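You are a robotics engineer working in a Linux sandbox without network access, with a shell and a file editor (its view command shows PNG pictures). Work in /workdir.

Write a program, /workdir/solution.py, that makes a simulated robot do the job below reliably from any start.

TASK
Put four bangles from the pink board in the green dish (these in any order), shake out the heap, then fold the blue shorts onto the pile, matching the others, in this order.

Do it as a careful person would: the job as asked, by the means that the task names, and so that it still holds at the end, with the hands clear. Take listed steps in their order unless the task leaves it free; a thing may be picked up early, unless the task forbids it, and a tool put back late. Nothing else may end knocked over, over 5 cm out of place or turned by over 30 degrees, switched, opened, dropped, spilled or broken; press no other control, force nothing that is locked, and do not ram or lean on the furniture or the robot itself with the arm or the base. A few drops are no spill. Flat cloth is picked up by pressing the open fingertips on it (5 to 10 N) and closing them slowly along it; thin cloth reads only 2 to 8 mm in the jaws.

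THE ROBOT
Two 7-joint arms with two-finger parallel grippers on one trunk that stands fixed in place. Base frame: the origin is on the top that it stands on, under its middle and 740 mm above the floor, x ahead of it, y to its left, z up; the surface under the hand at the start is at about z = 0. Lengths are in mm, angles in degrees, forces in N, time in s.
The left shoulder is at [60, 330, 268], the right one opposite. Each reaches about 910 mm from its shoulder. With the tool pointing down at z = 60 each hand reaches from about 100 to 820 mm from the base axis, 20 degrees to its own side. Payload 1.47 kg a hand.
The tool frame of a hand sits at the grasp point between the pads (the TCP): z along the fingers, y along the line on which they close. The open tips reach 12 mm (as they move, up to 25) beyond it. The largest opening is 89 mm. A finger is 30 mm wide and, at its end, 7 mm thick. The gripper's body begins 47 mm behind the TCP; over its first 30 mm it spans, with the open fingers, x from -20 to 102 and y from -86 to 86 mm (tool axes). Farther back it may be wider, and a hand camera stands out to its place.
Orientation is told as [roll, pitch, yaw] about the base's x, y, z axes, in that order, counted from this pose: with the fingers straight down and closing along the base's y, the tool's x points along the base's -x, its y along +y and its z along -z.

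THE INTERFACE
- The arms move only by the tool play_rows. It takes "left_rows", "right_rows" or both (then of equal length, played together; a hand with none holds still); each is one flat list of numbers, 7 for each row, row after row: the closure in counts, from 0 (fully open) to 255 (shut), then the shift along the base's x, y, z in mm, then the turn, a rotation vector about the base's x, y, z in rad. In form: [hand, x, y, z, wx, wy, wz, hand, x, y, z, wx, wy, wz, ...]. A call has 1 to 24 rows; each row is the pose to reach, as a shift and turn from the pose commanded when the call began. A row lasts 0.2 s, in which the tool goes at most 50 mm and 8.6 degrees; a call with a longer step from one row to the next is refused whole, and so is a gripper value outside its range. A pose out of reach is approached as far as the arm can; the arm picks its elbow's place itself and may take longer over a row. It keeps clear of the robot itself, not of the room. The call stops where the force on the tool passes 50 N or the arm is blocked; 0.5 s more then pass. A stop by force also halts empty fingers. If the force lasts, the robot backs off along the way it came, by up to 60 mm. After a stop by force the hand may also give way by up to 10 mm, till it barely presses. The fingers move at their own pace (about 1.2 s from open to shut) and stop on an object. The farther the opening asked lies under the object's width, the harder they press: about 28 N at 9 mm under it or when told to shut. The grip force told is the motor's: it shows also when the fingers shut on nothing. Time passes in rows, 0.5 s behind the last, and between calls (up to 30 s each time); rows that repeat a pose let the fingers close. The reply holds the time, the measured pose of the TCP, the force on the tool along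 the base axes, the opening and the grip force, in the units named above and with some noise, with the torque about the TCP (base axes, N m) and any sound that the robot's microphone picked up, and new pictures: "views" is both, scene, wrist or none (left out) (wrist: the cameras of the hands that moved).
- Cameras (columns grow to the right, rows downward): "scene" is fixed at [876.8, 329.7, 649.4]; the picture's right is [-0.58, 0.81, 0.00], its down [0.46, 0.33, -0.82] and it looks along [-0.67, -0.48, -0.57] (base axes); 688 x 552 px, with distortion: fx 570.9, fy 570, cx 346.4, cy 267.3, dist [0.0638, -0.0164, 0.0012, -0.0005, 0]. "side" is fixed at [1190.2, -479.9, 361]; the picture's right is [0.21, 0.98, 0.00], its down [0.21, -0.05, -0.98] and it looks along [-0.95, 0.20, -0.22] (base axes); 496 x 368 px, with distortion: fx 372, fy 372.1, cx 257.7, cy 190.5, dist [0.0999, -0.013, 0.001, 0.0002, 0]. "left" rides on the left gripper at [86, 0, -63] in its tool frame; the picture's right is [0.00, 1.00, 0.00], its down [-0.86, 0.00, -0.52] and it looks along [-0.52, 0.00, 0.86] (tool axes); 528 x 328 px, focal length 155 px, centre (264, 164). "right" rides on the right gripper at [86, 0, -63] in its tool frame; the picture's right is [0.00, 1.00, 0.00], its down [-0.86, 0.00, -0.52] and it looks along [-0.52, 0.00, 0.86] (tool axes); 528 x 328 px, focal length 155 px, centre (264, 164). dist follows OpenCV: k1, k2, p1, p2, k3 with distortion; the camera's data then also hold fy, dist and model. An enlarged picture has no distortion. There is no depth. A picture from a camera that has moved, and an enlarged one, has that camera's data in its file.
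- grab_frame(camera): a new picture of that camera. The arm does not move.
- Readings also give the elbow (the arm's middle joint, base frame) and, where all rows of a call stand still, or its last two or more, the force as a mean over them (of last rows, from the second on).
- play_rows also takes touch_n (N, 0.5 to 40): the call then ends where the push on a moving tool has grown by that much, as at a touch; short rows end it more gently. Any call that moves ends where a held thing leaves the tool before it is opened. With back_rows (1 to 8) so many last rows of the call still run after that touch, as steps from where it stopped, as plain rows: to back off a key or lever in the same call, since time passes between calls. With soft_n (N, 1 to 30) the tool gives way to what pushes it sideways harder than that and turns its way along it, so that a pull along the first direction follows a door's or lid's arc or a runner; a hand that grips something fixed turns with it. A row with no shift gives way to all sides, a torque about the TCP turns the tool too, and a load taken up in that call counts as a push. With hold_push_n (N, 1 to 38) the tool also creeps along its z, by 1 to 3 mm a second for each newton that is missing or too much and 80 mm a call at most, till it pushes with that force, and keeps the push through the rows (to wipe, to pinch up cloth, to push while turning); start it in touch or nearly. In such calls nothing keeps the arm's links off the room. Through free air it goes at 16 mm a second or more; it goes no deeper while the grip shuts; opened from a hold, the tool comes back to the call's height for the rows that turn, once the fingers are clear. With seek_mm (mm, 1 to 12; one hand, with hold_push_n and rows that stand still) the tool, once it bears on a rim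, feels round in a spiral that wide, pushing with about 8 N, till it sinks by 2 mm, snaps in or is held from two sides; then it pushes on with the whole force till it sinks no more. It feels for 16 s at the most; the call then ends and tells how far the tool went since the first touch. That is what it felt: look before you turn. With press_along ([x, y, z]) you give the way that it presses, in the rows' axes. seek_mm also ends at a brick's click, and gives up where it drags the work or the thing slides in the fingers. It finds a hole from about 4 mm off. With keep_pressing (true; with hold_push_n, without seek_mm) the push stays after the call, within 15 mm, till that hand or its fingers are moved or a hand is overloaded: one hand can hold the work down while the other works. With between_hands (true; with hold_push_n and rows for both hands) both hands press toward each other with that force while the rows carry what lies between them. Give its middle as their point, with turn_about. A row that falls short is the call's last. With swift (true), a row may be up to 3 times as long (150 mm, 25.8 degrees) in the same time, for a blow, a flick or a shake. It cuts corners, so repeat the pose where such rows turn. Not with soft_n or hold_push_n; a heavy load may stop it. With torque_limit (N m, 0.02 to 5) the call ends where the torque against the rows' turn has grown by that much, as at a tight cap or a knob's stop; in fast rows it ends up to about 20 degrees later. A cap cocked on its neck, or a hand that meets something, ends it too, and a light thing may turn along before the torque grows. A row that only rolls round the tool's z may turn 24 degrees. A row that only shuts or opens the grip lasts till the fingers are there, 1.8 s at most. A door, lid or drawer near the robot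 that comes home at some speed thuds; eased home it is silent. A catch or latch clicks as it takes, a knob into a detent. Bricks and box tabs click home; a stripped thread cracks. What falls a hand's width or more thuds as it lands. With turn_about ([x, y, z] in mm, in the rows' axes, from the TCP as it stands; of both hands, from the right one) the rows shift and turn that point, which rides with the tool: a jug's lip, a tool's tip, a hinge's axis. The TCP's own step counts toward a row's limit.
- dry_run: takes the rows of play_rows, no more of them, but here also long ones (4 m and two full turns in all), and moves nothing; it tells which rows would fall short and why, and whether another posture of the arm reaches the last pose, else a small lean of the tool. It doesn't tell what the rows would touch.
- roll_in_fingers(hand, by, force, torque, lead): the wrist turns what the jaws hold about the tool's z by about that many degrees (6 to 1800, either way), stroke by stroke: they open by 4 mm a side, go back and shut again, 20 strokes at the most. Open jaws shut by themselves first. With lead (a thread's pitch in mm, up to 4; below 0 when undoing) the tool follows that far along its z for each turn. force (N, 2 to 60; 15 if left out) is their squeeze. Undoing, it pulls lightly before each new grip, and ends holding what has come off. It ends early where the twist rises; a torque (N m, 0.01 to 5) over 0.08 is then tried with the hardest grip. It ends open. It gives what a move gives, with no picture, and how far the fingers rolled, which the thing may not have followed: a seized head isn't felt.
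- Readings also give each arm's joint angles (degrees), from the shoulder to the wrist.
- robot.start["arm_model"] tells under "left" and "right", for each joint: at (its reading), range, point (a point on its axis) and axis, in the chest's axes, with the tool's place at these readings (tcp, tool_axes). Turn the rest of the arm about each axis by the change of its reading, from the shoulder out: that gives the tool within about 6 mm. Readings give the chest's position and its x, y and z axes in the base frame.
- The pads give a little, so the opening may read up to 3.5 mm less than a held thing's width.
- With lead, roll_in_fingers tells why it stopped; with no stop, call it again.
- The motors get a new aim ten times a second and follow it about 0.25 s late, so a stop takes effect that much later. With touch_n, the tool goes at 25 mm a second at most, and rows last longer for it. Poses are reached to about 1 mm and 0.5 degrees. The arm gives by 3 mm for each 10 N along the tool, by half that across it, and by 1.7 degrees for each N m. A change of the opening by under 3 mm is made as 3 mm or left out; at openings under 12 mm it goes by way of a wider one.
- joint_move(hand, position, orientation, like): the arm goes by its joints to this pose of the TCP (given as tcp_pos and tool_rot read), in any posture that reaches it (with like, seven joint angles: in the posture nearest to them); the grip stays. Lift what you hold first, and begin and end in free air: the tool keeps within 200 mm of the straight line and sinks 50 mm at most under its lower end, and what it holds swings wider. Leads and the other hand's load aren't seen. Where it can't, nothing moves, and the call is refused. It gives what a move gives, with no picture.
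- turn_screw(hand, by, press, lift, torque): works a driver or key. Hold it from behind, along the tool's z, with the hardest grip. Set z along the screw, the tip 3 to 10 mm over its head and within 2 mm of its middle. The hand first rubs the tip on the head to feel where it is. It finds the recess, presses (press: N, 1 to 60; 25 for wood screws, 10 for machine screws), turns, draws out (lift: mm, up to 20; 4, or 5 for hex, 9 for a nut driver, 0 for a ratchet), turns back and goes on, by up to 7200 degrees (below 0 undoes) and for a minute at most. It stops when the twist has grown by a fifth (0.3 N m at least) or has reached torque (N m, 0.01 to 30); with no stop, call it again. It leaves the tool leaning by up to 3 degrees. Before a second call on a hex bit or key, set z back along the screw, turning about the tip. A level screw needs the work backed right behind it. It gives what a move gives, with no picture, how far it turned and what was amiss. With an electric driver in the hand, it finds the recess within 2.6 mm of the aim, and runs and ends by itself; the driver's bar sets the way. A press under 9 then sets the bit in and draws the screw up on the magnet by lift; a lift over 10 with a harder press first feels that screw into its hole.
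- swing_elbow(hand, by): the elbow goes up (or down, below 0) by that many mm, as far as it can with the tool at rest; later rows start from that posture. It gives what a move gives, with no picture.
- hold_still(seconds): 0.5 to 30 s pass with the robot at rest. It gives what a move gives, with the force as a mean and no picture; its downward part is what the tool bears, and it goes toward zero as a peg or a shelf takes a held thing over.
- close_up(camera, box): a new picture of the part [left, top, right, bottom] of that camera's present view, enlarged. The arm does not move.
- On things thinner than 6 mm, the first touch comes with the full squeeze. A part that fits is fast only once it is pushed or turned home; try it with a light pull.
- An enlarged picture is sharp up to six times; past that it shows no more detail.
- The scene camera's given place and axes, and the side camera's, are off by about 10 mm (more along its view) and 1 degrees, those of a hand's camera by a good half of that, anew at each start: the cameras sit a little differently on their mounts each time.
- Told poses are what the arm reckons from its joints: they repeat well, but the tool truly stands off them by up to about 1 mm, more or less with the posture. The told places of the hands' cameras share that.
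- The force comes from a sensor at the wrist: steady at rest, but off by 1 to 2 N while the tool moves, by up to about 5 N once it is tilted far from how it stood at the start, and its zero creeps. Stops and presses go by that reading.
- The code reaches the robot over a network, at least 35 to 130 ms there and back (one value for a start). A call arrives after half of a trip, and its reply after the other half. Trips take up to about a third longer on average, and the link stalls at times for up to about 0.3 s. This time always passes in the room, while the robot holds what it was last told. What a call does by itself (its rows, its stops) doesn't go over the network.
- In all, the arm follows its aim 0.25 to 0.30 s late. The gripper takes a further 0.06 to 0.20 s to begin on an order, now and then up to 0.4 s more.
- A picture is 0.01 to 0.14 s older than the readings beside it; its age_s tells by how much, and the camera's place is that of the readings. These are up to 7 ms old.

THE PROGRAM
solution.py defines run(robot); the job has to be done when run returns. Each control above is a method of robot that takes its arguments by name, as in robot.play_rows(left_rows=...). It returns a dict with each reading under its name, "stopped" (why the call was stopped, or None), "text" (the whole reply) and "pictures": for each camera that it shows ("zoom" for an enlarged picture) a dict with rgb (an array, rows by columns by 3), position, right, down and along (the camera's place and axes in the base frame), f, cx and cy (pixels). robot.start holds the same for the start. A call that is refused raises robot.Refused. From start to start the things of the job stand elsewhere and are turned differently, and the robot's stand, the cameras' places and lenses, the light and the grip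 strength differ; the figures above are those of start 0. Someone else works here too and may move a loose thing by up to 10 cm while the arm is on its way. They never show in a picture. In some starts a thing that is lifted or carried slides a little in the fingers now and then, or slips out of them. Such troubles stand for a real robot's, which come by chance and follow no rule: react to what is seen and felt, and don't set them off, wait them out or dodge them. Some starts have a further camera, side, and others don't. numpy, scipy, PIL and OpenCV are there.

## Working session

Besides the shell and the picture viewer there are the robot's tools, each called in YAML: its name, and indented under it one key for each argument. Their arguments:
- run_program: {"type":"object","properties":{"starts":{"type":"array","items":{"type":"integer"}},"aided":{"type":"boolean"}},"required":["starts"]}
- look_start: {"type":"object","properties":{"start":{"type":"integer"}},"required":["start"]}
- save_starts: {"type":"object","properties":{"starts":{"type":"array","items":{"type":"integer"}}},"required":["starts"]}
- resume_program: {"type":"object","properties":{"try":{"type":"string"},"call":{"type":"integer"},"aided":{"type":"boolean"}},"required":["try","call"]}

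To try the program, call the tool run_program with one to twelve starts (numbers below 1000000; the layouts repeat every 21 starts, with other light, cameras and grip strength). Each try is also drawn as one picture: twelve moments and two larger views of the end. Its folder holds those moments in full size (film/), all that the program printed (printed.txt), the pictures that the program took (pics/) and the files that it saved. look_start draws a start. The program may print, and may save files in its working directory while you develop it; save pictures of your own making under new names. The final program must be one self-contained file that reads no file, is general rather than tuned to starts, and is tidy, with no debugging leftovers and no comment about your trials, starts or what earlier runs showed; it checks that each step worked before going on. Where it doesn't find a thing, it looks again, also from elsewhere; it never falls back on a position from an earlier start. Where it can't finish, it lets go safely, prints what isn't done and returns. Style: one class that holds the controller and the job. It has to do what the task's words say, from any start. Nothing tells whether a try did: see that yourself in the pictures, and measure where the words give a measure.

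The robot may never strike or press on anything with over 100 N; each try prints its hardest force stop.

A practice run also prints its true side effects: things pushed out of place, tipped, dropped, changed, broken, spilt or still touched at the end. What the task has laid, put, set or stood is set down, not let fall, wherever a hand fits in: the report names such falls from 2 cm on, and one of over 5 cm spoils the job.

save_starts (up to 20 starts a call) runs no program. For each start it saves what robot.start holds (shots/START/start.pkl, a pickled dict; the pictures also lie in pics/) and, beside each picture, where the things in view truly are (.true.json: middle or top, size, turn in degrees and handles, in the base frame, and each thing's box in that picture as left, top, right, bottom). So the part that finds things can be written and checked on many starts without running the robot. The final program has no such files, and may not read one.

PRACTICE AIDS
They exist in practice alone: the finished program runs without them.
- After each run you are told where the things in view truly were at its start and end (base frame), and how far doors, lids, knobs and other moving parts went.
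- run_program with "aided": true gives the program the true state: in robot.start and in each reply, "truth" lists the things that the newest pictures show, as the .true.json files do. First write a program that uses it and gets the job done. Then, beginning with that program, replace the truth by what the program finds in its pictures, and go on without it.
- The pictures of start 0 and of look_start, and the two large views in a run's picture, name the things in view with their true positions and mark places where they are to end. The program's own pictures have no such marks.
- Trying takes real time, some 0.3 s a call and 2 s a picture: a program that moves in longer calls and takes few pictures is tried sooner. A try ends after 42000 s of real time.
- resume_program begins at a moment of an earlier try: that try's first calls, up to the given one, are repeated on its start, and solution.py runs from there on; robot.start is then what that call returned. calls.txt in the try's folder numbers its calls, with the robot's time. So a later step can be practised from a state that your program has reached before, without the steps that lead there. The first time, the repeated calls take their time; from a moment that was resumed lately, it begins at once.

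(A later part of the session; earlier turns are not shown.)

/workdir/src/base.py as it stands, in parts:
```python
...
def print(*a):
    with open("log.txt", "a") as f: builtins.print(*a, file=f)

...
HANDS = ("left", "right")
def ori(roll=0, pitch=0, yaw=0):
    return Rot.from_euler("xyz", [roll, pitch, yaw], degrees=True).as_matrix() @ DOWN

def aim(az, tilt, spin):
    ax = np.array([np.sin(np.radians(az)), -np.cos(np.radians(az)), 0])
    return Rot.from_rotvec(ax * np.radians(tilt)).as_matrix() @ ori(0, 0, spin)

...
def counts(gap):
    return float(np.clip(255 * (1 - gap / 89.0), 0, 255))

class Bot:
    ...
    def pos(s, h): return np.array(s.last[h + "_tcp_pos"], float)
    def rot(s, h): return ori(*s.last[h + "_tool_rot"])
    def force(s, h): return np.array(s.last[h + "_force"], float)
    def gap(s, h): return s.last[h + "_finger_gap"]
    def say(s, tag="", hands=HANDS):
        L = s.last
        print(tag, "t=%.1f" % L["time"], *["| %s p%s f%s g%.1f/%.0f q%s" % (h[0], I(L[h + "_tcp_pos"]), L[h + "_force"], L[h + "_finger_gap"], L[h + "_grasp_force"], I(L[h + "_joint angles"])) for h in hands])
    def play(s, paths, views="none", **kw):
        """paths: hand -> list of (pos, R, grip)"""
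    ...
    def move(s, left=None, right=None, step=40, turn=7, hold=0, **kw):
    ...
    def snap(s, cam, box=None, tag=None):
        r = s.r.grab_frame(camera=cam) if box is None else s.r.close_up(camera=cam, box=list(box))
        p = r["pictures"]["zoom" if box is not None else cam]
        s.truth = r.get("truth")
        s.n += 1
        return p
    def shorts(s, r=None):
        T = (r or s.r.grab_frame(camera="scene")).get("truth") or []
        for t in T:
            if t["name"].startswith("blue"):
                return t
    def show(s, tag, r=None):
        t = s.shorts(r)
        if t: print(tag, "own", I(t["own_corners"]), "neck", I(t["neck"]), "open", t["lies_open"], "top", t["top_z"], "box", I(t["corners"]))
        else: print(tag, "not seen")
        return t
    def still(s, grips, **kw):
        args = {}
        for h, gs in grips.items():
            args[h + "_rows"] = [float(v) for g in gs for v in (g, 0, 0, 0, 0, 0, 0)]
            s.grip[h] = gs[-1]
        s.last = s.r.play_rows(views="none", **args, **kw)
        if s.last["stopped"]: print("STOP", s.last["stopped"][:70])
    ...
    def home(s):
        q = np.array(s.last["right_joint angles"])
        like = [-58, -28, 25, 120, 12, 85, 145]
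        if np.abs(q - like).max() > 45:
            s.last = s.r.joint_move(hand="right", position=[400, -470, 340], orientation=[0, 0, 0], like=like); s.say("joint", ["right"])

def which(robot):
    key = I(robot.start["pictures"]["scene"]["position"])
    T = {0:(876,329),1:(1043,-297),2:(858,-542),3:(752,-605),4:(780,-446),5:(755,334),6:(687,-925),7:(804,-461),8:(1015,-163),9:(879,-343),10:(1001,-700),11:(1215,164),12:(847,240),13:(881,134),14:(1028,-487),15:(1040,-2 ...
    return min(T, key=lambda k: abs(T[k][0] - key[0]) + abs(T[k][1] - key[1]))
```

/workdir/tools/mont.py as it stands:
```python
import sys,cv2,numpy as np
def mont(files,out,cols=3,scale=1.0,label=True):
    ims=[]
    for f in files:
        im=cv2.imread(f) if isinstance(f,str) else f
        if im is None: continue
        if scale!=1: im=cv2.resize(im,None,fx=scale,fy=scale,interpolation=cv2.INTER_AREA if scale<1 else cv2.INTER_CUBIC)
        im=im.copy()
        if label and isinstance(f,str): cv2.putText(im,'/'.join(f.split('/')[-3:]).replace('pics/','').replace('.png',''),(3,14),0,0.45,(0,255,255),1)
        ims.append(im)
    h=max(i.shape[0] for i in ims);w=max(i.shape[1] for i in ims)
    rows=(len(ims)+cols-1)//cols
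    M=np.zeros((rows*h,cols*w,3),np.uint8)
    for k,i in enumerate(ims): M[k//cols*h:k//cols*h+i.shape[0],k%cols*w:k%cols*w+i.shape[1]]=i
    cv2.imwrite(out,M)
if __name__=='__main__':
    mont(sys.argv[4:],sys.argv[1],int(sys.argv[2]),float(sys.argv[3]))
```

View /workdir/tmp/a.png

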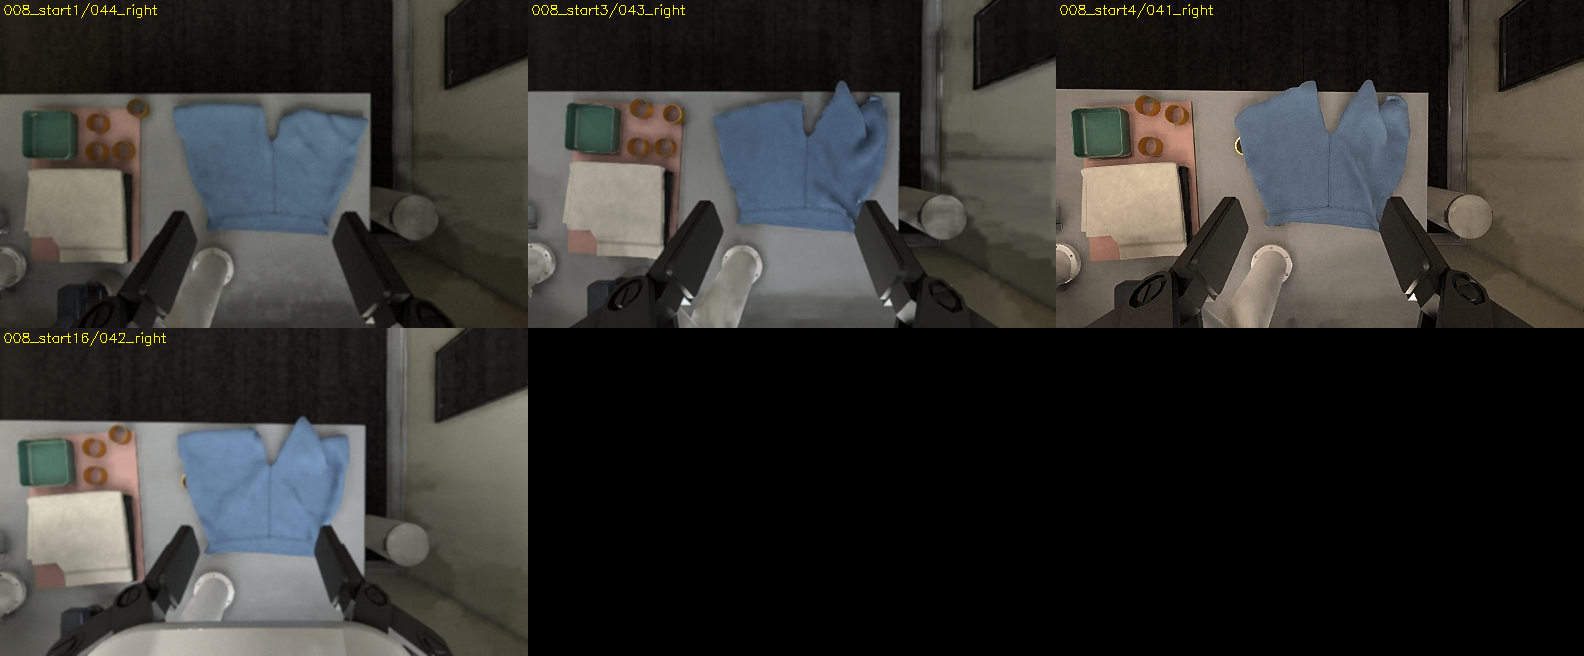

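View /workdir/tmp/b.png

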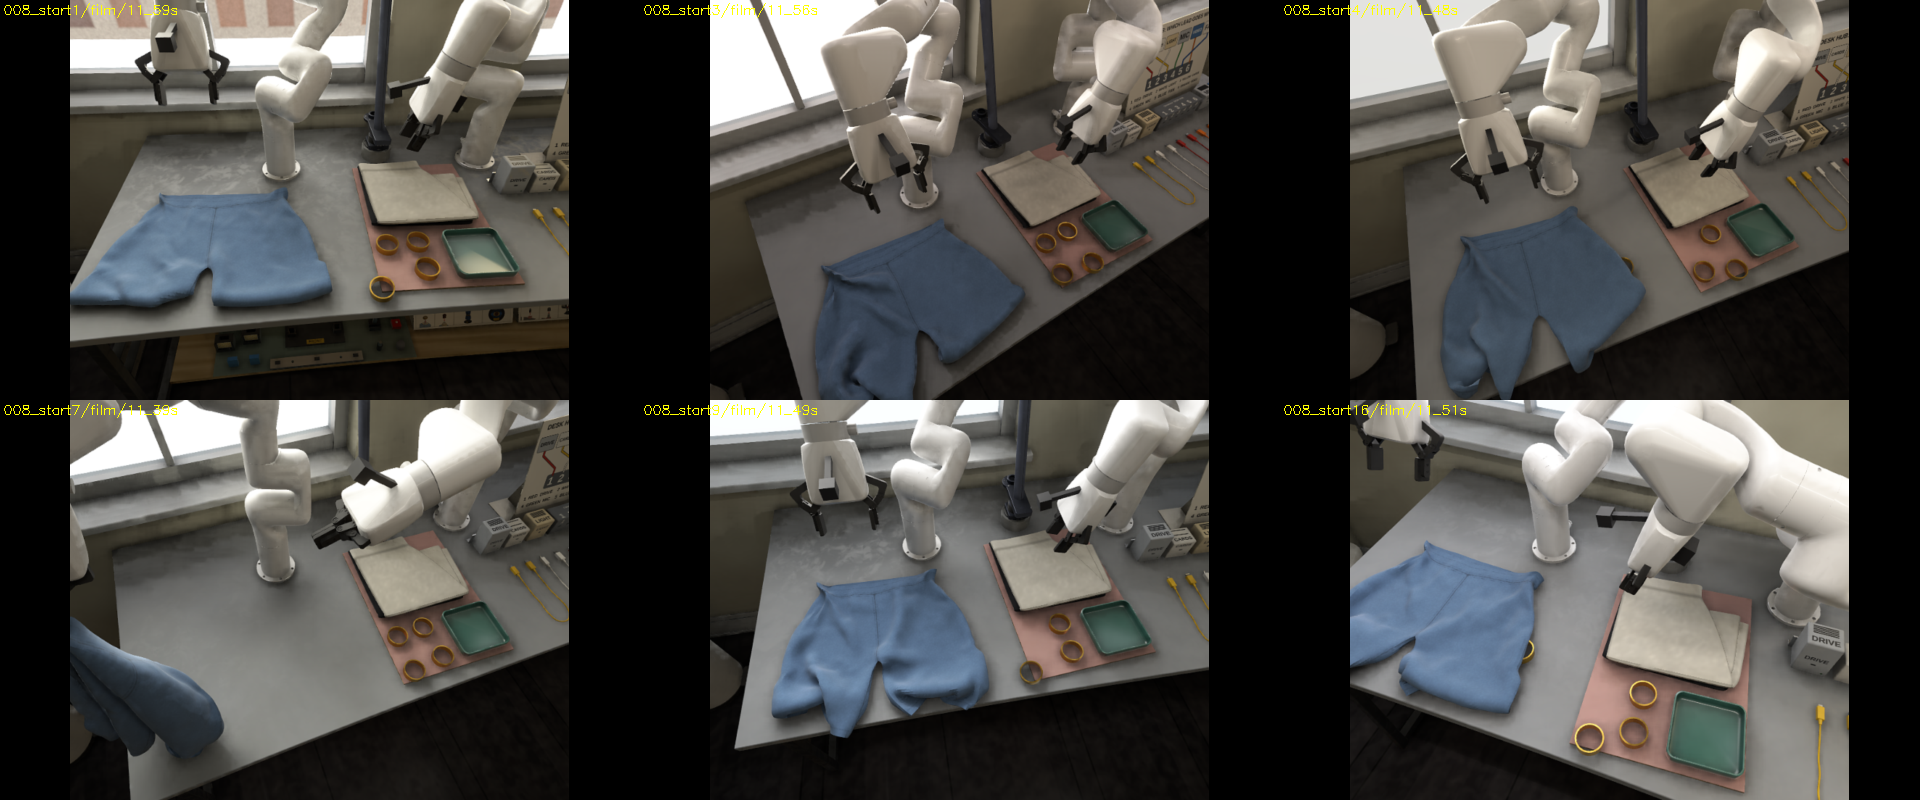

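```bash
cd /workdir; cat > tmp/t.py <<'E'
import json,glob,numpy as np
I=lambda a: np.array(a).astype(int).tolist()
for s in range(20):
    T={};B=[]
    for f in glob.glob(f'shots/{s}/pics/*.true.json'):
        for t in json.load(open(f))['things']:
            if t['name']=='bangle':
                if t['centre'] not in B: B.append(t['centre'])
            else: T[t['name']]=t
    c=T['folded cream shorts'];a=np.radians(c['yaw']-90);R=np.array([[np.cos(a),-np.sin(a)],[np.sin(a),np.cos(a)]])
    k=np.array(c['centre'][:2])+R@[-140,-160]
    d=T['green dish']['centre'][:2]
    far=lambda p,sy: int(np.hypot(p[0]-60,p[1]-sy))
    print(s,'pile',I(c['centre'][:2]),int(c['yaw']-90),'corner',I(k),'d',far(k,-330),'dish',I(d),'R',far(d,-330),'bang',[I(b[:2]) for b in sorted(B,key=lambda b:b[1])],'L',max(far(b,330) for b in B),'W1',I(T['blue denim shorts']['own_corners'][3][:2]))
E
python3 tmp/t.py; python3 - <<'E'
import pickle
M=pickle.load(open('/workdir/shots/0/start.pkl','rb'))['arm_model']['right']
for k,v in M.items(): print(k,v)
E
```

```text
0 pile [245, 32] -2 corner [99, -123] d 210 dish [488, 99] R 605 bang [[430, -318], [531, -172], [530, -62], [431, -35]] L 746 W1 [64, -624]
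1 pile [232, 80] 0 corner [92, -80] d 252 dish [471, 159] R 638 bang [[553, -103], [424, -61], [507, 18], [421, 22]] L 656 W1 [114, -652]
2 pile [249, -86] 2 corner [114, -250] d 96 dish [486, -1] R 538 bang [[472, -364], [531, -223], [439, -139], [571, -136]] L 807 W1 [117, -763]
3 pile [241, 52] -2 corner [95, -103] d 229 dish [482, 121] R 617 bang [[527, -122], [426, -96], [543, -23], [427, -14]] L 649 W1 [5, -715]
4 pile [232, 79] 5 corner [106, -92] d 241 dish [464, 177] R 648 bang [[429, -249], [521, -43], [425, 36], [547, 45]] L 686 W1 [-8, -598]
5 pile [240, 92] 2 corner [105, -72] d 261 dish [477, 178] R 657 bang [[401, -269], [522, -45], [516, 38], [430, 39]] L 689 W1 [72, -692]
6 pile [245, 77] 4 corner [116, -92] d 244 dish [479, 171] R 653 bang [[414, -273], [533, -49], [438, 31], [564, 55]] L 699 W1 [-40, -708]
7 pile [240, 70] -1 corner [97, -87] d 245 dish [480, 144] R 633 bang [[536, -79], [428, -74], [427, 8], [526, 16]] L 627 W1 [67, -679]
8 pile [232, -22] 8 corner [115, -199] d 141 dish [459, 86] R 576 bang [[395, -342], [544, -143], [426, -56], [517, -38]] L 750 W1 [-11, -721]
9 pile [232, 58] 6 corner [109, -115] d 219 dish [462, 159] R 633 bang [[518, -243], [550, -99], [425, 18], [511, 22]] L 733 W1 [69, -688]
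10 pile [258, 44] 0 corner [118, -116] d 221 dish [497, 123] R 629 bang [[412, -311], [537, -101], [447, -14], [546, -4]] L 731 W1 [64, -775]
11 pile [229, -47] 5 corner [103, -218] d 119 dish [461, 50] R 552 bang [[462, -340], [550, -183], [421, -91], [547, -88]] L 781 W1 [93, -800]
12 pile [254, -65] 0 corner [114, -225] d 118 dish [495, 10] R 552 bang [[419, -339], [531, -229], [442, -126], [582, -120]] L 759 W1 [122, -725]
13 pile [232, 36] 8 corner [115, -141] d 196 dish [458, 147] R 621 bang [[482, -272], [528, -69], [427, 5], [531, 19]] L 735 W1 [3, -608]
14 pile [230, -41] -3 corner [81, -193] d 138 dish [472, 26] R 544 bang [[448, -338], [542, -221], [415, -108], [544, -106]] L 772 W1 [-2, -693]
15 pile [239, -47] 2 corner [104, -211] d 126 dish [475, 39] R 555 bang [[479, -325], [551, -183], [515, -100], [429, -100]] L 777 W1 [84, -802]
16 pile [236, 80] 5 corner [110, -91] d 243 dish [467, 179] R 651 bang [[413, -258], [557, -37], [429, 38], [515, 42]] L 685 W1 [146, -605]
17 pile [243, 6] 3 corner [111, -161] d 176 dish [479, 94] R 596 bang [[527, -128], [439, -127], [520, -45], [434, -45]] L 654 W1 [102, -750]
18 pile [259, -59] 1 corner [121, -221] d 124 dish [497, 21] R 560 bang [[443, -331], [539, -202], [534, -119], [448, -116]] L 763 W1 [65, -737]
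19 pile [248, 26] 1 corner [110, -136] d 200 dish [486, 108] R 610 bang [[399, -304], [528, -115], [524, -32], [438, -30]] L 718 W1 [140, -675]
at [-58.83, -28.3, 21.67, 117.71, 10.11, 88.9, 140.23]
range [[-175.0, 175.0], [-116.0, 118.0], [-175.0, 175.0], [-3.0, 181.0], [-175.0, 175.0], [-95.0, 178.0], [-175.0, 175.0]]
point [[60.0, -330.0, 0.0], [60.0, -330.0, 0.0], [-11.9, -211.2, 258.0], [26.9, -237.9, 281.2], [300.0, -447.4, 350.8], [300.0, -447.4, 350.8], [358.5, -495.9, 253.7]]
axis [[0.0, 0.0, 1.0], [0.8556, 0.5176, 0.0], [-0.2454, 0.4056, 0.8805], [0.6269, 0.7592, -0.175], [0.7687, -0.6393, -0.0195], [0.6394, 0.7689, 0.0005], [0.0001, 0.0005, -1.0]]
slides [False, False, False, False, False, False, False]
tcp [358.5, -495.8, 104.0]
tool_axes [[-1.0, -0.0004, -0.0001], [-0.0004, 1.0, 0.0005], [0.0001, 0.0005, -1.0]]
```

```bash
cd /workdir; cat >> src/base.py <<'E'


def unit(a): return np.array([np.cos(np.radians(a)), np.sin(np.radians(a)), 0.0])
def things(r, name): return [t for t in r["truth"] if t["name"].startswith(name)]
def azim(v): return float(np.degrees(np.arctan2(v[1], v[0])))

def bangles(b, robot, only_far=False):
    T = robot.start
    B = []
    for t in things(T, "bangle"):
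        if t["centre"] not in B: B.append(t["centre"])
    B = [np.array(x) for x in sorted(B, key=lambda c: c[1])]
    D = things(T, "green")[0]
    b.move(left=([330, 330, 380], ori(0, 0, 60)), right=([420, -330, 250], ori(0, 0, 130), counts(30)), step=48, turn=8.3)
    for k, c in enumerate(B):
        if only_far and c[1] > D["centre"][1] - 290: break
        a = D["yaw"] - 90 + [45, 135, -45, -135][k]
        cell = np.array(D["centre"]) + 47 * unit(a)
        u = unit(a + 180)
        yaw = (a - 90 - 100) % 180 + 100
        R = ori(0, 0, yaw)
        p = c + 26 * u; q = cell + 26 * u
        b.move(right=([p[0], p[1], 95], R, counts(30)), step=48, turn=8.3)
        b.move(right=([p[0], p[1], c[2] + 23], R), step=30, hold=1)
        b.still({"right": [255]}); b.say("bangle", ["right"])
        b.move(right=([p[0], p[1], 95], R), step=40)
        b.move(right=([q[0], q[1], 95], R), step=48)
        b.move(right=([q[0], q[1], 50], R), step=40)
        b.move(right=([q[0], q[1], 36], R), step=7, touch_n=3); b.say("set", ["right"])
        b.still({"right": [counts(20)]})
        b.move(right=([q[0], q[1], 95], R), step=40)
    print("bangles", [I(t["centre"]) for t in things(b.r.grab_frame(camera="right"), "bangle")], "dish", D["centre"])

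def shut(b, h, **kw):
    b.still({h: [240, 255]}, **kw)

def pinch(b, h, xy, R, gap=50, above=50, zmin=5, push=7):
    c = counts(gap)
    b.move(**{h: ([xy[0], xy[1], above], R, c)}, step=45)
    b.move(**{h: ([xy[0], xy[1], zmin], R, c)}, step=10, touch_n=4)
    z = b.pos(h)[2]
    shut(b, h, hold_push_n=push); b.say("pinched (touch %.0f)" % z, [h])

def spread(b, robot, gap=56, d=29):
    t = b.shorts(robot.start)
    W = np.array(t["own_corners"][3]); N = np.array(t["neck"])
    yaw = azim(N - W) - 12.3
    Q = Rot.from_euler("z", yaw - 3, degrees=True).as_matrix()
    xy = W + Q @ [d, -3, 0]
    R = ori(0, 0, yaw + 177)
    b.move(right=([330, -520, 250], ori(0, 0, 150), counts(gap)), step=48, turn=8.3)
    b.move(left=([470, -120, 380], aim(-90, 90, 90)), right=([xy[0], xy[1], 200], R), step=48, turn=8.3)
    pinch(b, "right", xy, R, gap=gap)
    b.move(right=([xy[0] + 30, xy[1], 150], None), step=45)
    b.move(right=([260, -560, 450], ori(0, 0, 140)), step=48)
    b.move(right=([350, -420, 655], aim(0, 22, 95)), step=45, hold=4); b.say("hung", ["right"])
    if b.gap("right") < 1: return False
    t = b.show("hang", b.r.grab_frame(camera="left"))
    W2 = np.array(t["own_corners"][2])
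    R = aim(-90, 78, 90); d = R[:, 2]
    b.move(left=(W2 - 100 * d, R, counts(75)), hold=1, step=48)
    t = b.shorts(b.r.grab_frame(camera="left"))
    W2 = np.array(t["own_corners"][2])
    b.move(left=(W2 + 10 * d, R), step=30, hold=1)
    shut(b, "left"); b.say("closed", ["left"]); b.snap("left")
    if b.gap("left") < 1: return False
    yl = -280
    b.move(left=([420, yl, 530], aim(-90, 50, 90)), right=([420, yl - 330, 530], aim(-30, 30, 180)), step=40)
    for k in range(7):
        b.move(right=(b.pos("right") + [0, -12, 0],))
        if b.force("right")[1] - b.force("left")[1] > 5: break
    b.say("stretched")
    return min(b.gap("left"), b.gap("right")) > 1

def top(b, xy=(340, -480), tag="top", z=400):
    b.move(right=([xy[0], xy[1], z], aim(0, 31, 180), 0), hold=1, step=48, turn=8.3)
    return b.show(tag, b.r.grab_frame(camera="right"))
E
cat > src/e8.py <<'E'
def run(robot):
    b = Bot(robot)
    v = which(robot)
    b.home()
    bangles(b, robot, only_far=v != 2)
    edge = things(robot.start, "folded cream")[0]["centre"][1] - 160
    if not spread(b, robot): return
    P = {h: (b.pos(h), b.rot(h)) for h in HANDS}
    w = P["left"][0][1] - P["right"][0][1]
    b.play({h: [(P[h][0] + [dx, 0, dz], P[h][1], 255) for dx, dz in ((30, 0), (-30, -40), (30, 0), (-30, -40), (0, 0), (0, 0))] for h in HANDS}, swift=True); b.say("shaken")
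    if min(b.gap("left"), b.gap("right")) < 1: return
    b.show("two")
    th, xfar, zfar = {1: (0, 680, 200), 3: (0, 680, 380), 7: (0, 660, 100), 17: (6, 680, 250), 2: (10, 680, 300), 12: (10, 680, 420)}[v]
    u, n = unit(th), unit(th + 90)
    end = np.array([190, min(edge - 110, -230), 0.0])
    def both(s, z, tl, **kw):
        L = end + u * s + [0, 0, z]
        b.move(left=(L, tl[0]), right=(L - n * w, tl[1]), **kw); b.say("lay")
    S = (xfar - end[0]) / u[0]
    far = (aim(-55, 62, 110), aim(-20, 35, 200))
    both(S, 510, far, step=40, hold=2)
    both(S, zfar, far, step=40)
    b.snap("side")
    both(S * .5, min(zfar, 130), (aim(-70, 45, 100), aim(0, 10, 210)), step=40)
    b.snap("side")
    both(0, 42, (aim(-80, 40, 90), aim(0, 0, 220)), step=40)
    b.show("laid"); b.snap("side")
    b.still({"left": [counts(50)]})
    b.move(left=(b.pos("left") + [0, 60, 90], None), step=48)
    b.move(left=([350, 150, 300], aim(-90, 20, 90)), step=48)
    b.show("left off")
    b.still({"right": [counts(50)]})
    b.move(right=(b.pos("right") + [0, 0, 100], None), step=48)
    top(b, (340, end[1] - 190), "flat")
E
cat src/base.py src/e8.py > solution.py
```

```text
(no output)
```

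run_program:
  starts: [1,3,7,17,2,12]
  aided: true

```text
start 1: the program ran to its end; ended at 65 s after 36 calls; force stops 0; side effects: none; picture: runs/011_start1/film.png
truly, at the start (base frame, mm): bangle middle [553.0, -103.0, 13.0], turned 87.0 degrees; keep dish top [471.0, 159.0, 10.0], turned 89.0 degrees; bangle middle [424.0, -61.0, 15.0], turned -91.0 degrees; bangle middle [507.0, 18.0, 15.0], turned -91.0 degrees; bangle middle [421.0, 22.0, 15.0], turned -91.0 degrees; blue denim shorts middle [241.0, -706.0, 33.0], its own corners (two of the hem, then the upper outer ends) [[173.0, -774.0, 1.0], [288.0, -748.0, 1.0], [290.0, -682.0, 3.0], [114.0, -652.0, 6.0]], the middle of its top edge [272.0, -606.0, 1.0], 24% lying open; folded cream shorts middle [232.0, 80.0, 34.0], turned 90.0 degrees; folded black shorts middle [242.0, 81.0, 15.0], turned 88.0 degrees; pink board middle [318.0, 71.0, 3.0], turned 89.0 degrees; green dish middle [471.0, 159.0, 19.0], turned 89.0 degrees
truly, at the end (base frame, mm): bangle middle [553.0, -103.0, 13.0], turned 87.0 degrees; keep dish top [471.0, 159.0, 10.0], turned 89.0 degrees; bangle middle [424.0, -61.0, 15.0], turned -91.0 degrees; bangle middle [507.0, 18.0, 15.0], turned -91.0 degrees; bangle middle [421.0, 22.0, 15.0], turned -91.0 degrees; blue denim shorts middle [402.0, -420.0, 5.0], its own corners (two of the hem, then the upper outer ends) [[598.0, -716.0, 27.0], [642.0, -148.0, 6.0], [181.0, -237.0, 26.0], [156.0, -579.0, 16.0]], the middle of its top edge [179.0, -390.0, 2.0], 90% lying open; folded cream shorts middle [232.0, 80.0, 34.0], turned 90.0 degrees; pink board middle [318.0, 71.0, 3.0], turned 89.0 degrees; green dish middle [471.0, 159.0, 19.0], turned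 89.0 degrees; folded black shorts middle [242.0, 81.0, 15.0], turned 88.0 degrees; yellow small plug middle [341.0, 395.0, 6.0], turned 90.0 degrees; yellow lead middle [459.0, 425.0, 2.0]; yellow wide plug middle [340.0, 455.0, 6.0], turned 90.0 degrees
truly, parts that move: pink mailer front wall turns from 90 (shut) to 0 (open) degrees: 0 at the start, 0 to 0 on the way, 0 at the end; pink mailer left inner wall turns from 90 (shut) to 0 (open) degrees: 0 at the start, 0 to 0 on the way, 0 at the end; pink mailer left wall top turns from 90 (shut) to 0 (open) degrees: 0 at the start, 0 to 0 on the way, 0 at the end; pink mailer left outer wall turns from 90 (shut) to 0 (open) degrees: 0 at the start, 0 to 0 on the way, 0 at the end

start 3: the program ran to its end; ended at 49 s after 24 calls; force stops 0; side effects: denim shorts is still touched; picture: runs/011_start3/film.png
truly, at the start (base frame, mm): bangle middle [527.0, -122.0, 15.0], turned 119.0 degrees; keep dish top [482.0, 121.0, 10.0], turned 87.0 degrees; bangle middle [543.0, -23.0, 15.0], turned 15.0 degrees; bangle middle [427.0, -14.0, 15.0], turned -93.0 degrees; bangle middle [426.0, -96.0, 15.0], turned -93.0 degrees; blue denim shorts middle [143.0, -727.0, 33.0], its own corners (two of the hem, then the upper outer ends) [[99.0, -812.0, 2.0], [201.0, -752.0, 1.0], [182.0, -689.0, 3.0], [5.0, -715.0, 6.0]], the middle of its top edge [142.0, -622.0, 1.0], 24% lying open; green dish middle [482.0, 121.0, 19.0], turned 87.0 degrees; pink board middle [326.0, 40.0, 3.0], turned 87.0 degrees; folded cream shorts middle [241.0, 52.0, 34.0], turned 88.0 degrees; folded black shorts middle [249.0, 50.0, 15.0], turned 85.0 degrees
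truly, at the end (base frame, mm): bangle middle [527.0, -122.0, 15.0], turned 119.0 degrees; keep dish top [482.0, 121.0, 10.0], turned 87.0 degrees; bangle middle [543.0, -23.0, 15.0], turned 15.0 degrees; bangle middle [427.0, -14.0, 15.0], turned -93.0 degrees; bangle middle [426.0, -96.0, 15.0], turned -93.0 degrees; blue denim shorts middle [454.0, -688.0, 223.0], its own corners (two of the hem, then the upper outer ends) [[462.0, -756.0, 97.0], [437.0, -682.0, 4.0], [364.0, -697.0, 178.0], [400.0, -695.0, 497.0]], the middle of its top edge [412.0, -717.0, 337.0], 13% lying open

start 7: the program ran to its end; ended at 35 s after 16 calls; force stops 0; side effects: denim shorts is still touched; picture: runs/011_start7/film.png
truly, at the start (base frame, mm): bangle middle [428.0, -74.0, 15.0], turned -92.0 degrees; keep dish top [480.0, 144.0, 10.0], turned 88.0 degrees; bangle middle [536.0, -79.0, 15.0], turned 91.0 degrees; bangle middle [427.0, 8.0, 15.0], turned -92.0 degrees; bangle middle [526.0, 16.0, 15.0], turned -70.0 degrees; blue denim shorts middle [166.0, -776.0, 30.0], its own corners (two of the hem, then the upper outer ends) [[79.0, -813.0, 2.0], [196.0, -830.0, -5.0], [221.0, -770.0, 3.0], [67.0, -679.0, 6.0]], the middle of its top edge [232.0, -693.0, 1.0], 24% lying open; green dish middle [480.0, 144.0, 19.0], turned 88.0 degrees; pink board middle [325.0, 60.0, 3.0], turned 88.0 degrees; folded cream shorts middle [240.0, 70.0, 34.0], turned 89.0 degrees; folded black shorts middle [249.0, 70.0, 15.0], turned 87.0 degrees
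truly, at the end (base frame, mm): bangle middle [428.0, -74.0, 15.0], turned -92.0 degrees; keep dish top [480.0, 144.0, 10.0], turned 88.0 degrees; bangle middle [536.0, -79.0, 15.0], turned 91.0 degrees; bangle middle [427.0, 8.0, 15.0], turned -92.0 degrees; bangle middle [526.0, 16.0, 15.0], turned -70.0 degrees; blue denim shorts middle [358.0, -449.0, 337.0], its own corners (two of the hem, then the upper outer ends) [[344.0, -412.0, 219.0], [296.0, -540.0, 16.0], [413.0, -374.0, 312.0], [358.0, -385.0, 638.0]], the middle of its top edge [347.0, -356.0, 442.0], 14% lying open

start 17: the program ran to its end; ended at 63 s after 36 calls; force stops 0; side effects: none; picture: runs/011_start17/film.png
truly, at the start (base frame, mm): bangle middle [439.0, -127.0, 15.0], turned -89.0 degrees; keep dish top [479.0, 94.0, 10.0], turned 91.0 degrees; bangle middle [527.0, -128.0, 15.0], turned -89.0 degrees; bangle middle [520.0, -45.0, 15.0], turned -89.0 degrees; bangle middle [434.0, -45.0, 15.0], turned -89.0 degrees; blue denim shorts middle [236.0, -782.0, 33.0], its own corners (two of the hem, then the upper outer ends) [[180.0, -860.0, 2.0], [290.0, -816.0, 1.0], [281.0, -750.0, 3.0], [102.0, -750.0, 6.0]], the middle of its top edge [251.0, -678.0, 1.0], 24% lying open; green dish middle [479.0, 94.0, 19.0], turned 91.0 degrees; pink board middle [329.0, 1.0, 3.0], turned 91.0 degrees; folded cream shorts middle [243.0, 6.0, 34.0], turned 93.0 degrees; folded black shorts middle [252.0, 10.0, 15.0], turned 90.0 degrees
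truly, at the end (base frame, mm): bangle middle [439.0, -127.0, 15.0], turned -89.0 degrees; keep dish top [479.0, 94.0, 10.0], turned 91.0 degrees; bangle middle [527.0, -128.0, 15.0], turned -89.0 degrees; bangle middle [520.0, -45.0, 15.0], turned -89.0 degrees; bangle middle [434.0, -45.0, 15.0], turned -89.0 degrees; blue denim shorts middle [419.0, -433.0, 4.0], its own corners (two of the hem, then the upper outer ends) [[650.0, -653.0, -9.0], [634.0, -157.0, 17.0], [181.0, -272.0, 22.0], [193.0, -616.0, 12.0]], the middle of its top edge [196.0, -425.0, 2.0], 84% lying open; green dish middle [479.0, 94.0, 19.0], turned 91.0 degrees; folded cream shorts middle [243.0, 6.0, 34.0], turned 93.0 degrees; pink board middle [329.0, 1.0, 3.0], turned 91.0 degrees; folded black shorts middle [252.0, 10.0, 15.0], turned 90.0 degrees; yellow small plug middle [341.0, 345.0, 6.0], turned 90.0 degrees; yellow lead middle [459.0, 375.0, 2.0]; yellow wide plug middle [340.0, 405.0, 6.0], turned 90.0 degrees
truly, parts that move: pink mailer front wall turns from 90 (shut) to 0 (open) degrees: 0 at the start, 0 to 0 on the way, 0 at the end; pink mailer left outer wall turns from 90 (shut) to 0 (open) degrees: 0 at the start, 0 to 0 on the way, 0 at the end; pink mailer left front ear turns from 90 (shut) to 0 (open) degrees: -0 at the start, -0 to -0 on the way, -0 at the end

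start 2: the program ran to its end; ended at 127 s after 74 calls; force stops 0; side effects: none; picture: runs/011_start2/film.png
truly, at the start (base frame, mm): bangle middle [571.0, -136.0, 15.0], turned -28.0 degrees; keep dish top [486.0, -1.0, 10.0], turned 91.0 degrees; bangle middle [531.0, -223.0, 15.0], turned -89.0 degrees; bangle middle [472.0, -364.0, 9.0], turned -30.0 degrees; bangle middle [439.0, -139.0, 15.0], turned -89.0 degrees; blue denim shorts middle [248.0, -807.0, 33.0], its own corners (two of the hem, then the upper outer ends) [[186.0, -879.0, 1.0], [300.0, -845.0, 1.0], [296.0, -778.0, 3.0], [117.0, -763.0, 6.0]], the middle of its top edge [272.0, -704.0, 1.0], 24% lying open; green dish middle [486.0, -1.0, 19.0], turned 91.0 degrees; pink board middle [335.0, -92.0, 3.0], turned 91.0 degrees; folded cream shorts middle [249.0, -86.0, 34.0], turned 92.0 degrees; folded black shorts middle [259.0, -83.0, 15.0], turned 89.0 degrees
truly, at the end (base frame, mm): bangle middle [518.0, 32.0, 19.0], turned -28.0 degrees; keep dish top [486.0, -1.0, 10.0], turned 91.0 degrees; bangle middle [453.0, 30.0, 19.0], turned -88.0 degrees; bangle middle [519.0, -32.0, 19.0], turned -88.0 degrees; bangle middle [455.0, -33.0, 19.0], turned -27.0 degrees; blue denim shorts middle [434.0, -518.0, 0.0], its own corners (two of the hem, then the upper outer ends) [[641.0, -768.0, -61.0], [635.0, -203.0, 8.0], [183.0, -366.0, 22.0], [225.0, -723.0, 14.0]], the middle of its top edge [206.0, -540.0, 2.0], 88% lying open; yellow small plug middle [341.0, 295.0, 6.0], turned 90.0 degrees; green dish middle [486.0, -1.0, 19.0], turned 91.0 degrees; yellow wide plug middle [340.0, 355.0, 6.0], turned 90.0 degrees; yellow lead middle [459.0, 325.0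, 2.0]; folded cream shorts middle [249.0, -86.0, 34.0], turned 92.0 degrees; pink board middle [335.0, -92.0, 3.0], turned 91.0 degrees; white small plug middle [339.0, 409.0, 6.0], turned 90.0 degrees; folded black shorts middle [259.0, -83.0, 15.0], turned 89.0 degrees; white lead middle [460.0, 439.0, 2.0]; white wide plug middle [340.0, 469.0, 6.0], turned 90.0 degrees
truly, parts that move: pink mailer left front ear turns from 90 (shut) to 0 (open) degrees: -0 at the start, -0 to -0 on the way, -0 at the end; pink mailer right front ear turns from 90 (shut) to 0 (open) degrees: -0 at the start, -0 to -0 on the way, -0 at the end; pink mailer front wall turns from 90 (shut) to 0 (open) degrees: 0 at the start, 0 to 0 on the way, 0 at the end

start 12: the program ran to its end; ended at 84 s after 47 calls; force stops 0; side effects: none; picture: runs/011_start12/film.png
truly, at the start (base frame, mm): bangle middle [531.0, -229.0, 15.0], turned 29.0 degrees; keep dish top [495.0, 10.0, 10.0], turned 88.0 degrees; bangle middle [419.0, -339.0, 9.0], turned -60.0 degrees; bangle middle [582.0, -120.0, 15.0], turned -165.0 degrees; bangle middle [442.0, -126.0, 15.0], turned -92.0 degrees; blue denim shorts middle [220.0, -822.0, 33.0], its own corners (two of the hem, then the upper outer ends) [[132.0, -859.0, 1.0], [249.0, -879.0, 1.0], [275.0, -817.0, 3.0], [122.0, -725.0, 6.0]], the middle of its top edge [287.0, -741.0, 1.0], 24% lying open; folded cream shorts middle [254.0, -65.0, 34.0], turned 90.0 degrees; folded black shorts middle [264.0, -65.0, 15.0], turned 87.0 degrees; pink board middle [340.0, -75.0, 3.0], turned 88.0 degrees; green dish middle [495.0, 10.0, 19.0], turned 88.0 degrees
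truly, at the end (base frame, mm): bangle middle [529.0, 41.0, 19.0], turned -60.0 degrees; keep dish top [495.0, 10.0, 10.0], turned 88.0 degrees; bangle middle [531.0, -229.0, 15.0], turned 29.0 degrees; bangle middle [582.0, -120.0, 15.0], turned -165.0 degrees; bangle middle [442.0, -126.0, 15.0], turned -92.0 degrees; blue denim shorts middle [437.0, -497.0, 1.0], its own corners (two of the hem, then the upper outer ends) [[640.0, -762.0, -63.0], [637.0, -195.0, 1.0], [195.0, -345.0, 29.0], [219.0, -690.0, 16.0]], the middle of its top edge [209.0, -499.0, 2.0], 85% lying open; folded cream shorts middle [254.0, -65.0, 34.0], turned 90.0 degrees; folded black shorts middle [264.0, -65.0, 15.0], turned 87.0 degrees; pink board middle [340.0, -75.0, 3.0], turned 88.0 degrees; green dish middle [495.0, 10.0, 19.0], turned 88.0 degrees; yellow small plug middle [341.0, 295.0, 6.0], turned 90.0 degrees
```

```bash
cd /workdir; for s in 1 3 7 17 2 12; do echo == $s; cut -c1-210 runs/011_start$s/log.txt | grep -v '^lay'; done; python3 tools/mont.py tmp/a.png 2 1.5 $(for s in 1 17 2 12; do ls runs/011_start$s/pics/*right.png | tail -1; done)
```

```text
== 1
bangles [[553, -103, 13], [424, -61, 15], [507, 18, 15], [421, 22, 15]] dish [471.0, 159.0, 19.0]
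STOP stopped in row 4 (right hand): the force on the tool changed by as muc
pinched (touch 28) t=19.9 | r p[144, -656, 29] f[0.5, 0.2, 7.5] g6.7/9 q[-41, 0, -34, 157, 2, 22, -78]
hung t=26.4 | r p[349, -421, 655] f[-0.2, -0.4, -3.0] g3.7/28 q[-50, -19, 12, 64, 19, 116, 58]
hang own [[272, -361, 232], [325, -514, 29], [377, -330, 318], [353, -385, 637]] neck [335, -361, 440] open 0.17 top 652.0 box [[487, -388, 215], [295, -330, 295], [253, -557, 231], [455, -494, 118]]
closed t=36.5 | l p[402, -342, 316] f[-0.1, -0.4, -0.4] g1.9/28 q[62, 28, -6, 91, 112, 36, -122]
stretched t=40.8 | l p[419, -282, 529] f[0.4, -4.2, -2.2] g1.9/28 q[65, 26, -23, 55, 46, 65, -49] | r p[421, -620, 530] f[-0.3, 3.9, -1.1] g3.7/28 q[-39, -18, -2, 97, 5, 73, -41]
shaken t=43.1 | l p[419, -282, 530] f[0.3, -4.0, -2.2] g1.9/28 q[67, 26, -25, 55, 47, 65, -49] | r p[420, -620, 531] f[-0.7, 4.3, -1.5] g3.7/28 q[-40, -19, -1, 97, 6, 72, -42]
two own [[498, -643, 104], [454, -247, 62], [419, -288, 522], [391, -626, 506]] neck [380, -443, 463] open 0.16 top 537.0 box [[525, -674, 220], [470, -236, 134], [427, -226, 220], [391, -626, 506]]
laid own [[598, -716, 27], [641, -149, 6], [191, -236, 33], [159, -578, 26]] neck [179, -390, 2] open 0.9 top 45.0 box [[639, -144, -8], [192, -223, 17], [159, -578, 26], [605, -720, 16]]
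left off own [[598, -716, 27], [642, -148, 6], [181, -237, 26], [160, -579, 26]] neck [179, -391, 2] open 0.9 top 40.0 box [[639, -143, -8], [188, -223, 12], [160, -579, 26], [605, -720, 16]]
flat own [[598, -716, 27], [642, -148, 6], [181, -237, 26], [156, -579, 16]] neck [179, -390, 2] open 0.9 top 39.0 box [[639, -143, -8], [188, -223, 12], [160, -583, 24], [605, -720, 16]]
== 3
bangles [[527, -122, 15], [543, -23, 15], [427, -14, 15], [426, -96, 15]] dish [482.0, 121.0, 19.0]
STOP stopped in row 4 (right hand): the force on the tool changed by as muc
pinched (touch 27) t=21.8 | r p[34, -710, 29] f[0.6, 0.7, 6.8] g6.8/11 q[-37, 13, -53, 147, 23, 27, -129]
hung t=28.7 | r p[350, -421, 655] f[-0.2, -0.6, -3.0] g4.4/27 q[-45, -19, 9, 64, 18, 116, 60]
hang own [[358, -412, 214], [290, -522, 29], [380, -321, 315], [362, -389, 639]] neck [348, -372, 472] open 0.15 top 651.0 box [[458, -434, 200], [380, -321, 315], [207, -443, 170], [283, -546, 46]]
closed t=38.9 | l p[389, -336, 312] f[1.0, -1.0, -0.7] g3.3/3 q[54, 26, 5, 94, 113, 32, -126]
STOP stopped in row 1 (left hand): the held thing left the tool; the comman
stretched t=48.5 | l p[421, -280, 530] f[0.5, -0.8, -0.1] g0.0/22 q[57, 24, -9, 56, 38, 62, -47] | r p[420, -695, 529] f[-0.4, -0.7, -2.7] g4.4/27 q[-37, -9, -11, 88, 8, 72, -48]
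== 7
bangles [[428, -74, 15], [536, -79, 15], [427, 8, 15], [526, 16, 15]] dish [480.0, 144.0, 19.0]
STOP stopped in row 4 (right hand): the force on the tool changed by as muc
pinched (touch 26) t=21.2 | r p[93, -693, 28] f[0.9, 0.3, 7.3] g8.0/8 q[-22, 11, -59, 150, 21, 26, -81]
hung t=28.4 | r p[350, -421, 655] f[-0.1, -0.4, -3.2] g3.6/28 q[-32, -18, 2, 64, 13, 115, 64]
hang own [[334, -416, 219], [274, -562, 21], [405, -339, 317], [358, -385, 638]] neck [337, -356, 443] open 0.16 top 651.0 box [[389, -566, 109], [405, -339, 317], [245, -400, 175], [257, -570, 44]]
closed t=35.1 | l p[411, -341, 319] f[0.4, -0.1, 0.3] g0.0/23 q[47, 29, 13, 89, 107, 30, -124]
== 17
bangles [[439, -127, 15], [527, -128, 15], [520, -45, 15], [434, -45, 15]] dish [479.0, 94.0, 19.0]
STOP stopped in row 4 (right hand): the force on the tool changed by as muc
pinched (touch 27) t=19.4 | r p[132, -750, 29] f[-0.3, -0.4, 6.8] g6.8/6 q[-32, 20, -46, 137, 29, 31, -112]
hung t=26.4 | r p[350, -420, 655] f[0.5, 0.9, -3.8] g3.4/28 q[-32, -19, 3, 64, 12, 114, 63]
hang own [[342, -430, 215], [311, -547, 27], [355, -330, 318], [351, -385, 637]] neck [316, -382, 441] open 0.16 top 651.0 box [[463, -419, 203], [355, -330, 318], [217, -474, 175], [310, -572, 43]]
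closed t=36.0 | l p[370, -336, 316] f[2.7, 1.0, 0.8] g1.9/28 q[53, 24, 8, 96, 115, 31, -129]
stretched t=40.0 | l p[419, -282, 529] f[2.2, -2.9, -1.1] g1.9/28 q[55, 25, -6, 55, 36, 62, -45] | r p[420, -621, 530] f[0.3, 4.7, -1.6] g3.4/28 q[-20, -20, -16, 97, -2, 72, -36]
shaken t=42.1 | l p[419, -282, 529] f[2.1, -3.4, -1.2] g1.9/28 q[57, 25, -9, 55, 38, 63, -46] | r p[421, -620, 530] f[0.1, 4.5, -1.9] g3.4/28 q[-19, -20, -16, 97, -2, 72, -36]
two own [[492, -638, 101], [446, -258, 57], [419, -288, 520], [393, -627, 506]] neck [381, -445, 458] open 0.15 top 536.0 box [[518, -671, 232], [455, -241, 166], [415, -251, 112], [434, -662, 104]]
laid own [[651, -654, -6], [634, -158, 17], [191, -268, 32], [196, -614, 24]] neck [196, -425, 2] open 0.84 top 44.0 box [[635, -677, -23], [632, -148, 6], [192, -256, 16], [196, -614, 24]]
left off own [[650, -653, -9], [634, -157, 17], [181, -272, 22], [196, -614, 24]] neck [196, -425, 2] open 0.84 top 39.0 box [[634, -676, -24], [632, -147, 6], [189, -255, 11], [196, -614, 24]]
flat own [[650, -653, -9], [634, -157, 17], [181, -272, 22], [193, -616, 12]] neck [196, -425, 2] open 0.84 top 34.0 box [[634, -676, -24], [632, -147, 6], [189, -255, 11], [197, -621, 20]]
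== 2
joint t=6.6 | r p[400, -471, 340] f[0.0, 0.2, -0.1] g88.7/0 q[-56, -25, 27, 120, 11, 83, 147]
bangle t=14.9 | r p[454, -382, 33] f[0.0, 0.0, 0.1] g8.5/25 q[-24, 9, 16, 144, -5, 27, 40]
STOP stopped in row 3 (right hand): the force on the tool changed by as muc
set t=20.7 | r p[501, 14, 42] f[0.0, 0.1, 0.4] g8.5/25 q[11, 35, 30, 106, -24, 45, 98]
bangle t=28.4 | r p[550, -241, 38] f[-0.1, 0.3, 0.0] g7.9/25 q[-30, 30, 41, 120, -30, 41, -14]
STOP stopped in row 3 (right hand): the force on the tool changed by as muc
set t=33.6 | r p[471, 13, 41] f[0.1, -0.1, 0.8] g7.9/25 q[1, 36, 42, 111, -34, 46, 16]
bangle t=39.9 | r p[421, -121, 38] f[0.0, 0.0, -0.1] g7.9/25 q[-21, 17, 49, 139, -25, 32, 2]
STOP stopped in row 2 (right hand): the force on the tool changed by as muc
set t=45.3 | r p[502, -15, 42] f[0.0, 0.3, 0.3] g7.9/24 q[-2, 37, 42, 109, -34, 47, 12]
bangle t=53.9 | r p[590, -117, 38] f[0.3, 0.1, 0.3] g8.5/25 q[2, 36, 23, 103, -19, 45, 78]
STOP stopped in row 3 (right hand): the force on the tool changed by as muc
set t=58.7 | r p[472, -16, 42] f[0.1, -0.2, 0.5] g8.5/25 q[11, 28, 27, 117, -19, 40, 95]
bangles [[518, 32, 19], [453, 30, 19], [519, -32, 19], [455, -33, 19]] dish [486.0, -1.0, 19.0]
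STOP stopped in row 4 (right hand): the force on the tool changed by as muc
pinched (touch 27) t=79.5 | r p[147, -765, 29] f[0.3, 0.3, 6.8] g7.6/10 q[-34, 22, -43, 134, 29, 33, -105]
hung t=87.4 | r p[351, -420, 655] f[0.0, 0.0, -3.1] g4.3/25 q[-31, -18, 3, 64, 12, 115, 64]
hang own [[352, -412, 210], [310, -536, 21], [356, -325, 309], [363, -389, 640]] neck [339, -375, 467] open 0.15 top 652.0 box [[466, -410, 198], [356, -325, 309], [203, -484, 174], [310, -562, 35]]
closed t=99.4 | l p[358, -336, 306] f[0.4, 0.0, 0.4] g4.3/8 q[46, 24, 18, 97, 117, 27, -134]
stretched t=104.5 | l p[420, -281, 529] f[0.1, -3.2, -1.7] g4.0/7 q[50, 24, 2, 56, 32, 61, -44] | r p[420, -632, 531] f[-0.1, 3.3, -1.5] g4.0/25 q[-19, -19, -18, 96, -2, 72, -38]
shaken t=106.6 | l p[420, -281, 529] f[0.5, -3.0, -1.8] g4.0/7 q[49, 24, 4, 56, 31, 60, -44] | r p[420, -632, 531] f[-0.1, 3.0, -1.5] g4.0/25 q[-19, -19, -18, 96, -2, 72, -37]
two own [[458, -661, 92], [447, -240, 59], [420, -290, 530], [401, -632, 501]] neck [413, -470, 514] open 0.13 top 535.0 box [[487, -700, 232], [468, -235, 144], [415, -234, 126], [410, -680, 74]]
laid own [[649, -768, -53], [635, -203, 9], [206, -366, 46], [223, -714, 24]] neck [207, -540, 6] open 0.87 top 47.0 box [[659, -765, -44], [635, -203, 9], [204, -357, 43], [223, -714, 24]]
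STOP stopped in row 1 (left hand): the arm was blocked (hand on the other a
left off own [[644, -766, -56], [635, -203, 8], [182, -367, 21], [223, -714, 25]] neck [206, -541, 2] open 0.87 top 42.0 box [[655, -763, -48], [635, -203, 8], [182, -359, 15], [223, -714, 25]]
flat own [[641, -768, -61], [635, -203, 8], [183, -366, 22], [225, -723, 14]] neck [206, -540, 2] open 0.88 top 32.0 box [[653, -765, -54], [635, -203, 8], [182, -359, 15], [225, -723, 14]]
== 12
joint t=6.9 | r p[400, -470, 340] f[0.1, 0.1, 0.1] g88.9/0 q[-57, -25, 27, 120, 11, 83, 147]
bangle t=14.9 | r p[400, -357, 31] f[-0.2, -0.2, 0.2] g8.4/28 q[-25, 1, 20, 156, -1, 24, 44]
STOP stopped in row 3 (right hand): the force on the tool changed by as muc
set t=22.2 | r p[510, 25, 41] f[-0.1, 0.4, 0.4] g8.4/28 q[12, 38, 30, 102, -25, 47, 101]
bangles [[529, 41, 19], [531, -229, 15], [582, -120, 15], [442, -126, 15]] dish [495.0, 10.0, 19.0]
STOP stopped in row 4 (right hand): the force on the tool changed by as muc
pinched (touch 27) t=41.3 | r p[149, -740, 28] f[-0.1, 0.2, 6.9] g6.8/9 q[-41, 16, -35, 139, 19, 29, -71]
hung t=47.7 | r p[350, -420, 655] f[0.0, -0.3, -3.0] g3.4/28 q[-37, -19, 6, 64, 14, 115, 62]
hang own [[308, -348, 233], [300, -542, 33], [414, -340, 318], [355, -383, 641]] neck [359, -353, 447] open 0.18 top 651.0 box [[492, -431, 232], [346, -328, 322], [183, -502, 239], [353, -560, 84]]
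closed t=57.0 | l p[422, -339, 322] f[0.4, 1.7, 0.3] g1.9/28 q[49, 29, 9, 88, 106, 32, -122]
stretched t=61.9 | l p[419, -283, 528] f[0.8, -5.7, -2.1] g1.9/28 q[56, 25, -7, 56, 36, 62, -46] | r p[420, -631, 531] f[-0.8, 6.1, -1.0] g3.4/28 q[-27, -18, -12, 96, 2, 72, -40]
shaken t=64.0 | l p[419, -283, 528] f[1.4, -5.9, -1.7] g1.9/28 q[57, 25, -9, 55, 38, 62, -46] | r p[421, -631, 530] f[-0.5, 6.3, -0.9] g3.4/28 q[-26, -18, -13, 96, 1, 72, -40]
two own [[509, -693, 107], [433, -283, 51], [419, -297, 517], [394, -638, 505]] neck [380, -451, 467] open 0.17 top 532.0 box [[500, -723, 174], [443, -258, 144], [401, -267, 116], [446, -703, 356]]
laid own [[642, -761, -61], [637, -195, 1], [202, -343, 34], [219, -690, 24]] neck [209, -500, 2] open 0.84 top 42.0 box [[653, -767, -55], [632, -189, -12], [199, -334, 13], [219, -690, 24]]
STOP stopped in row 7 (left hand): the arm was blocked; the commanded pose 
left off own [[641, -762, -62], [637, -195, 1], [195, -346, 28], [220, -690, 25]] neck [209, -500, 2] open 0.85 top 40.0 box [[651, -768, -57], [631, -189, -11], [199, -330, 15], [220, -690, 25]]
flat own [[640, -762, -63], [637, -195, 1], [195, -345, 29], [219, -690, 16]] neck [209, -499, 2] open 0.85 top 38.0 box [[651, -768, -58], [631, -189, -11], [199, -330, 15], [219, -690, 16]]
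```

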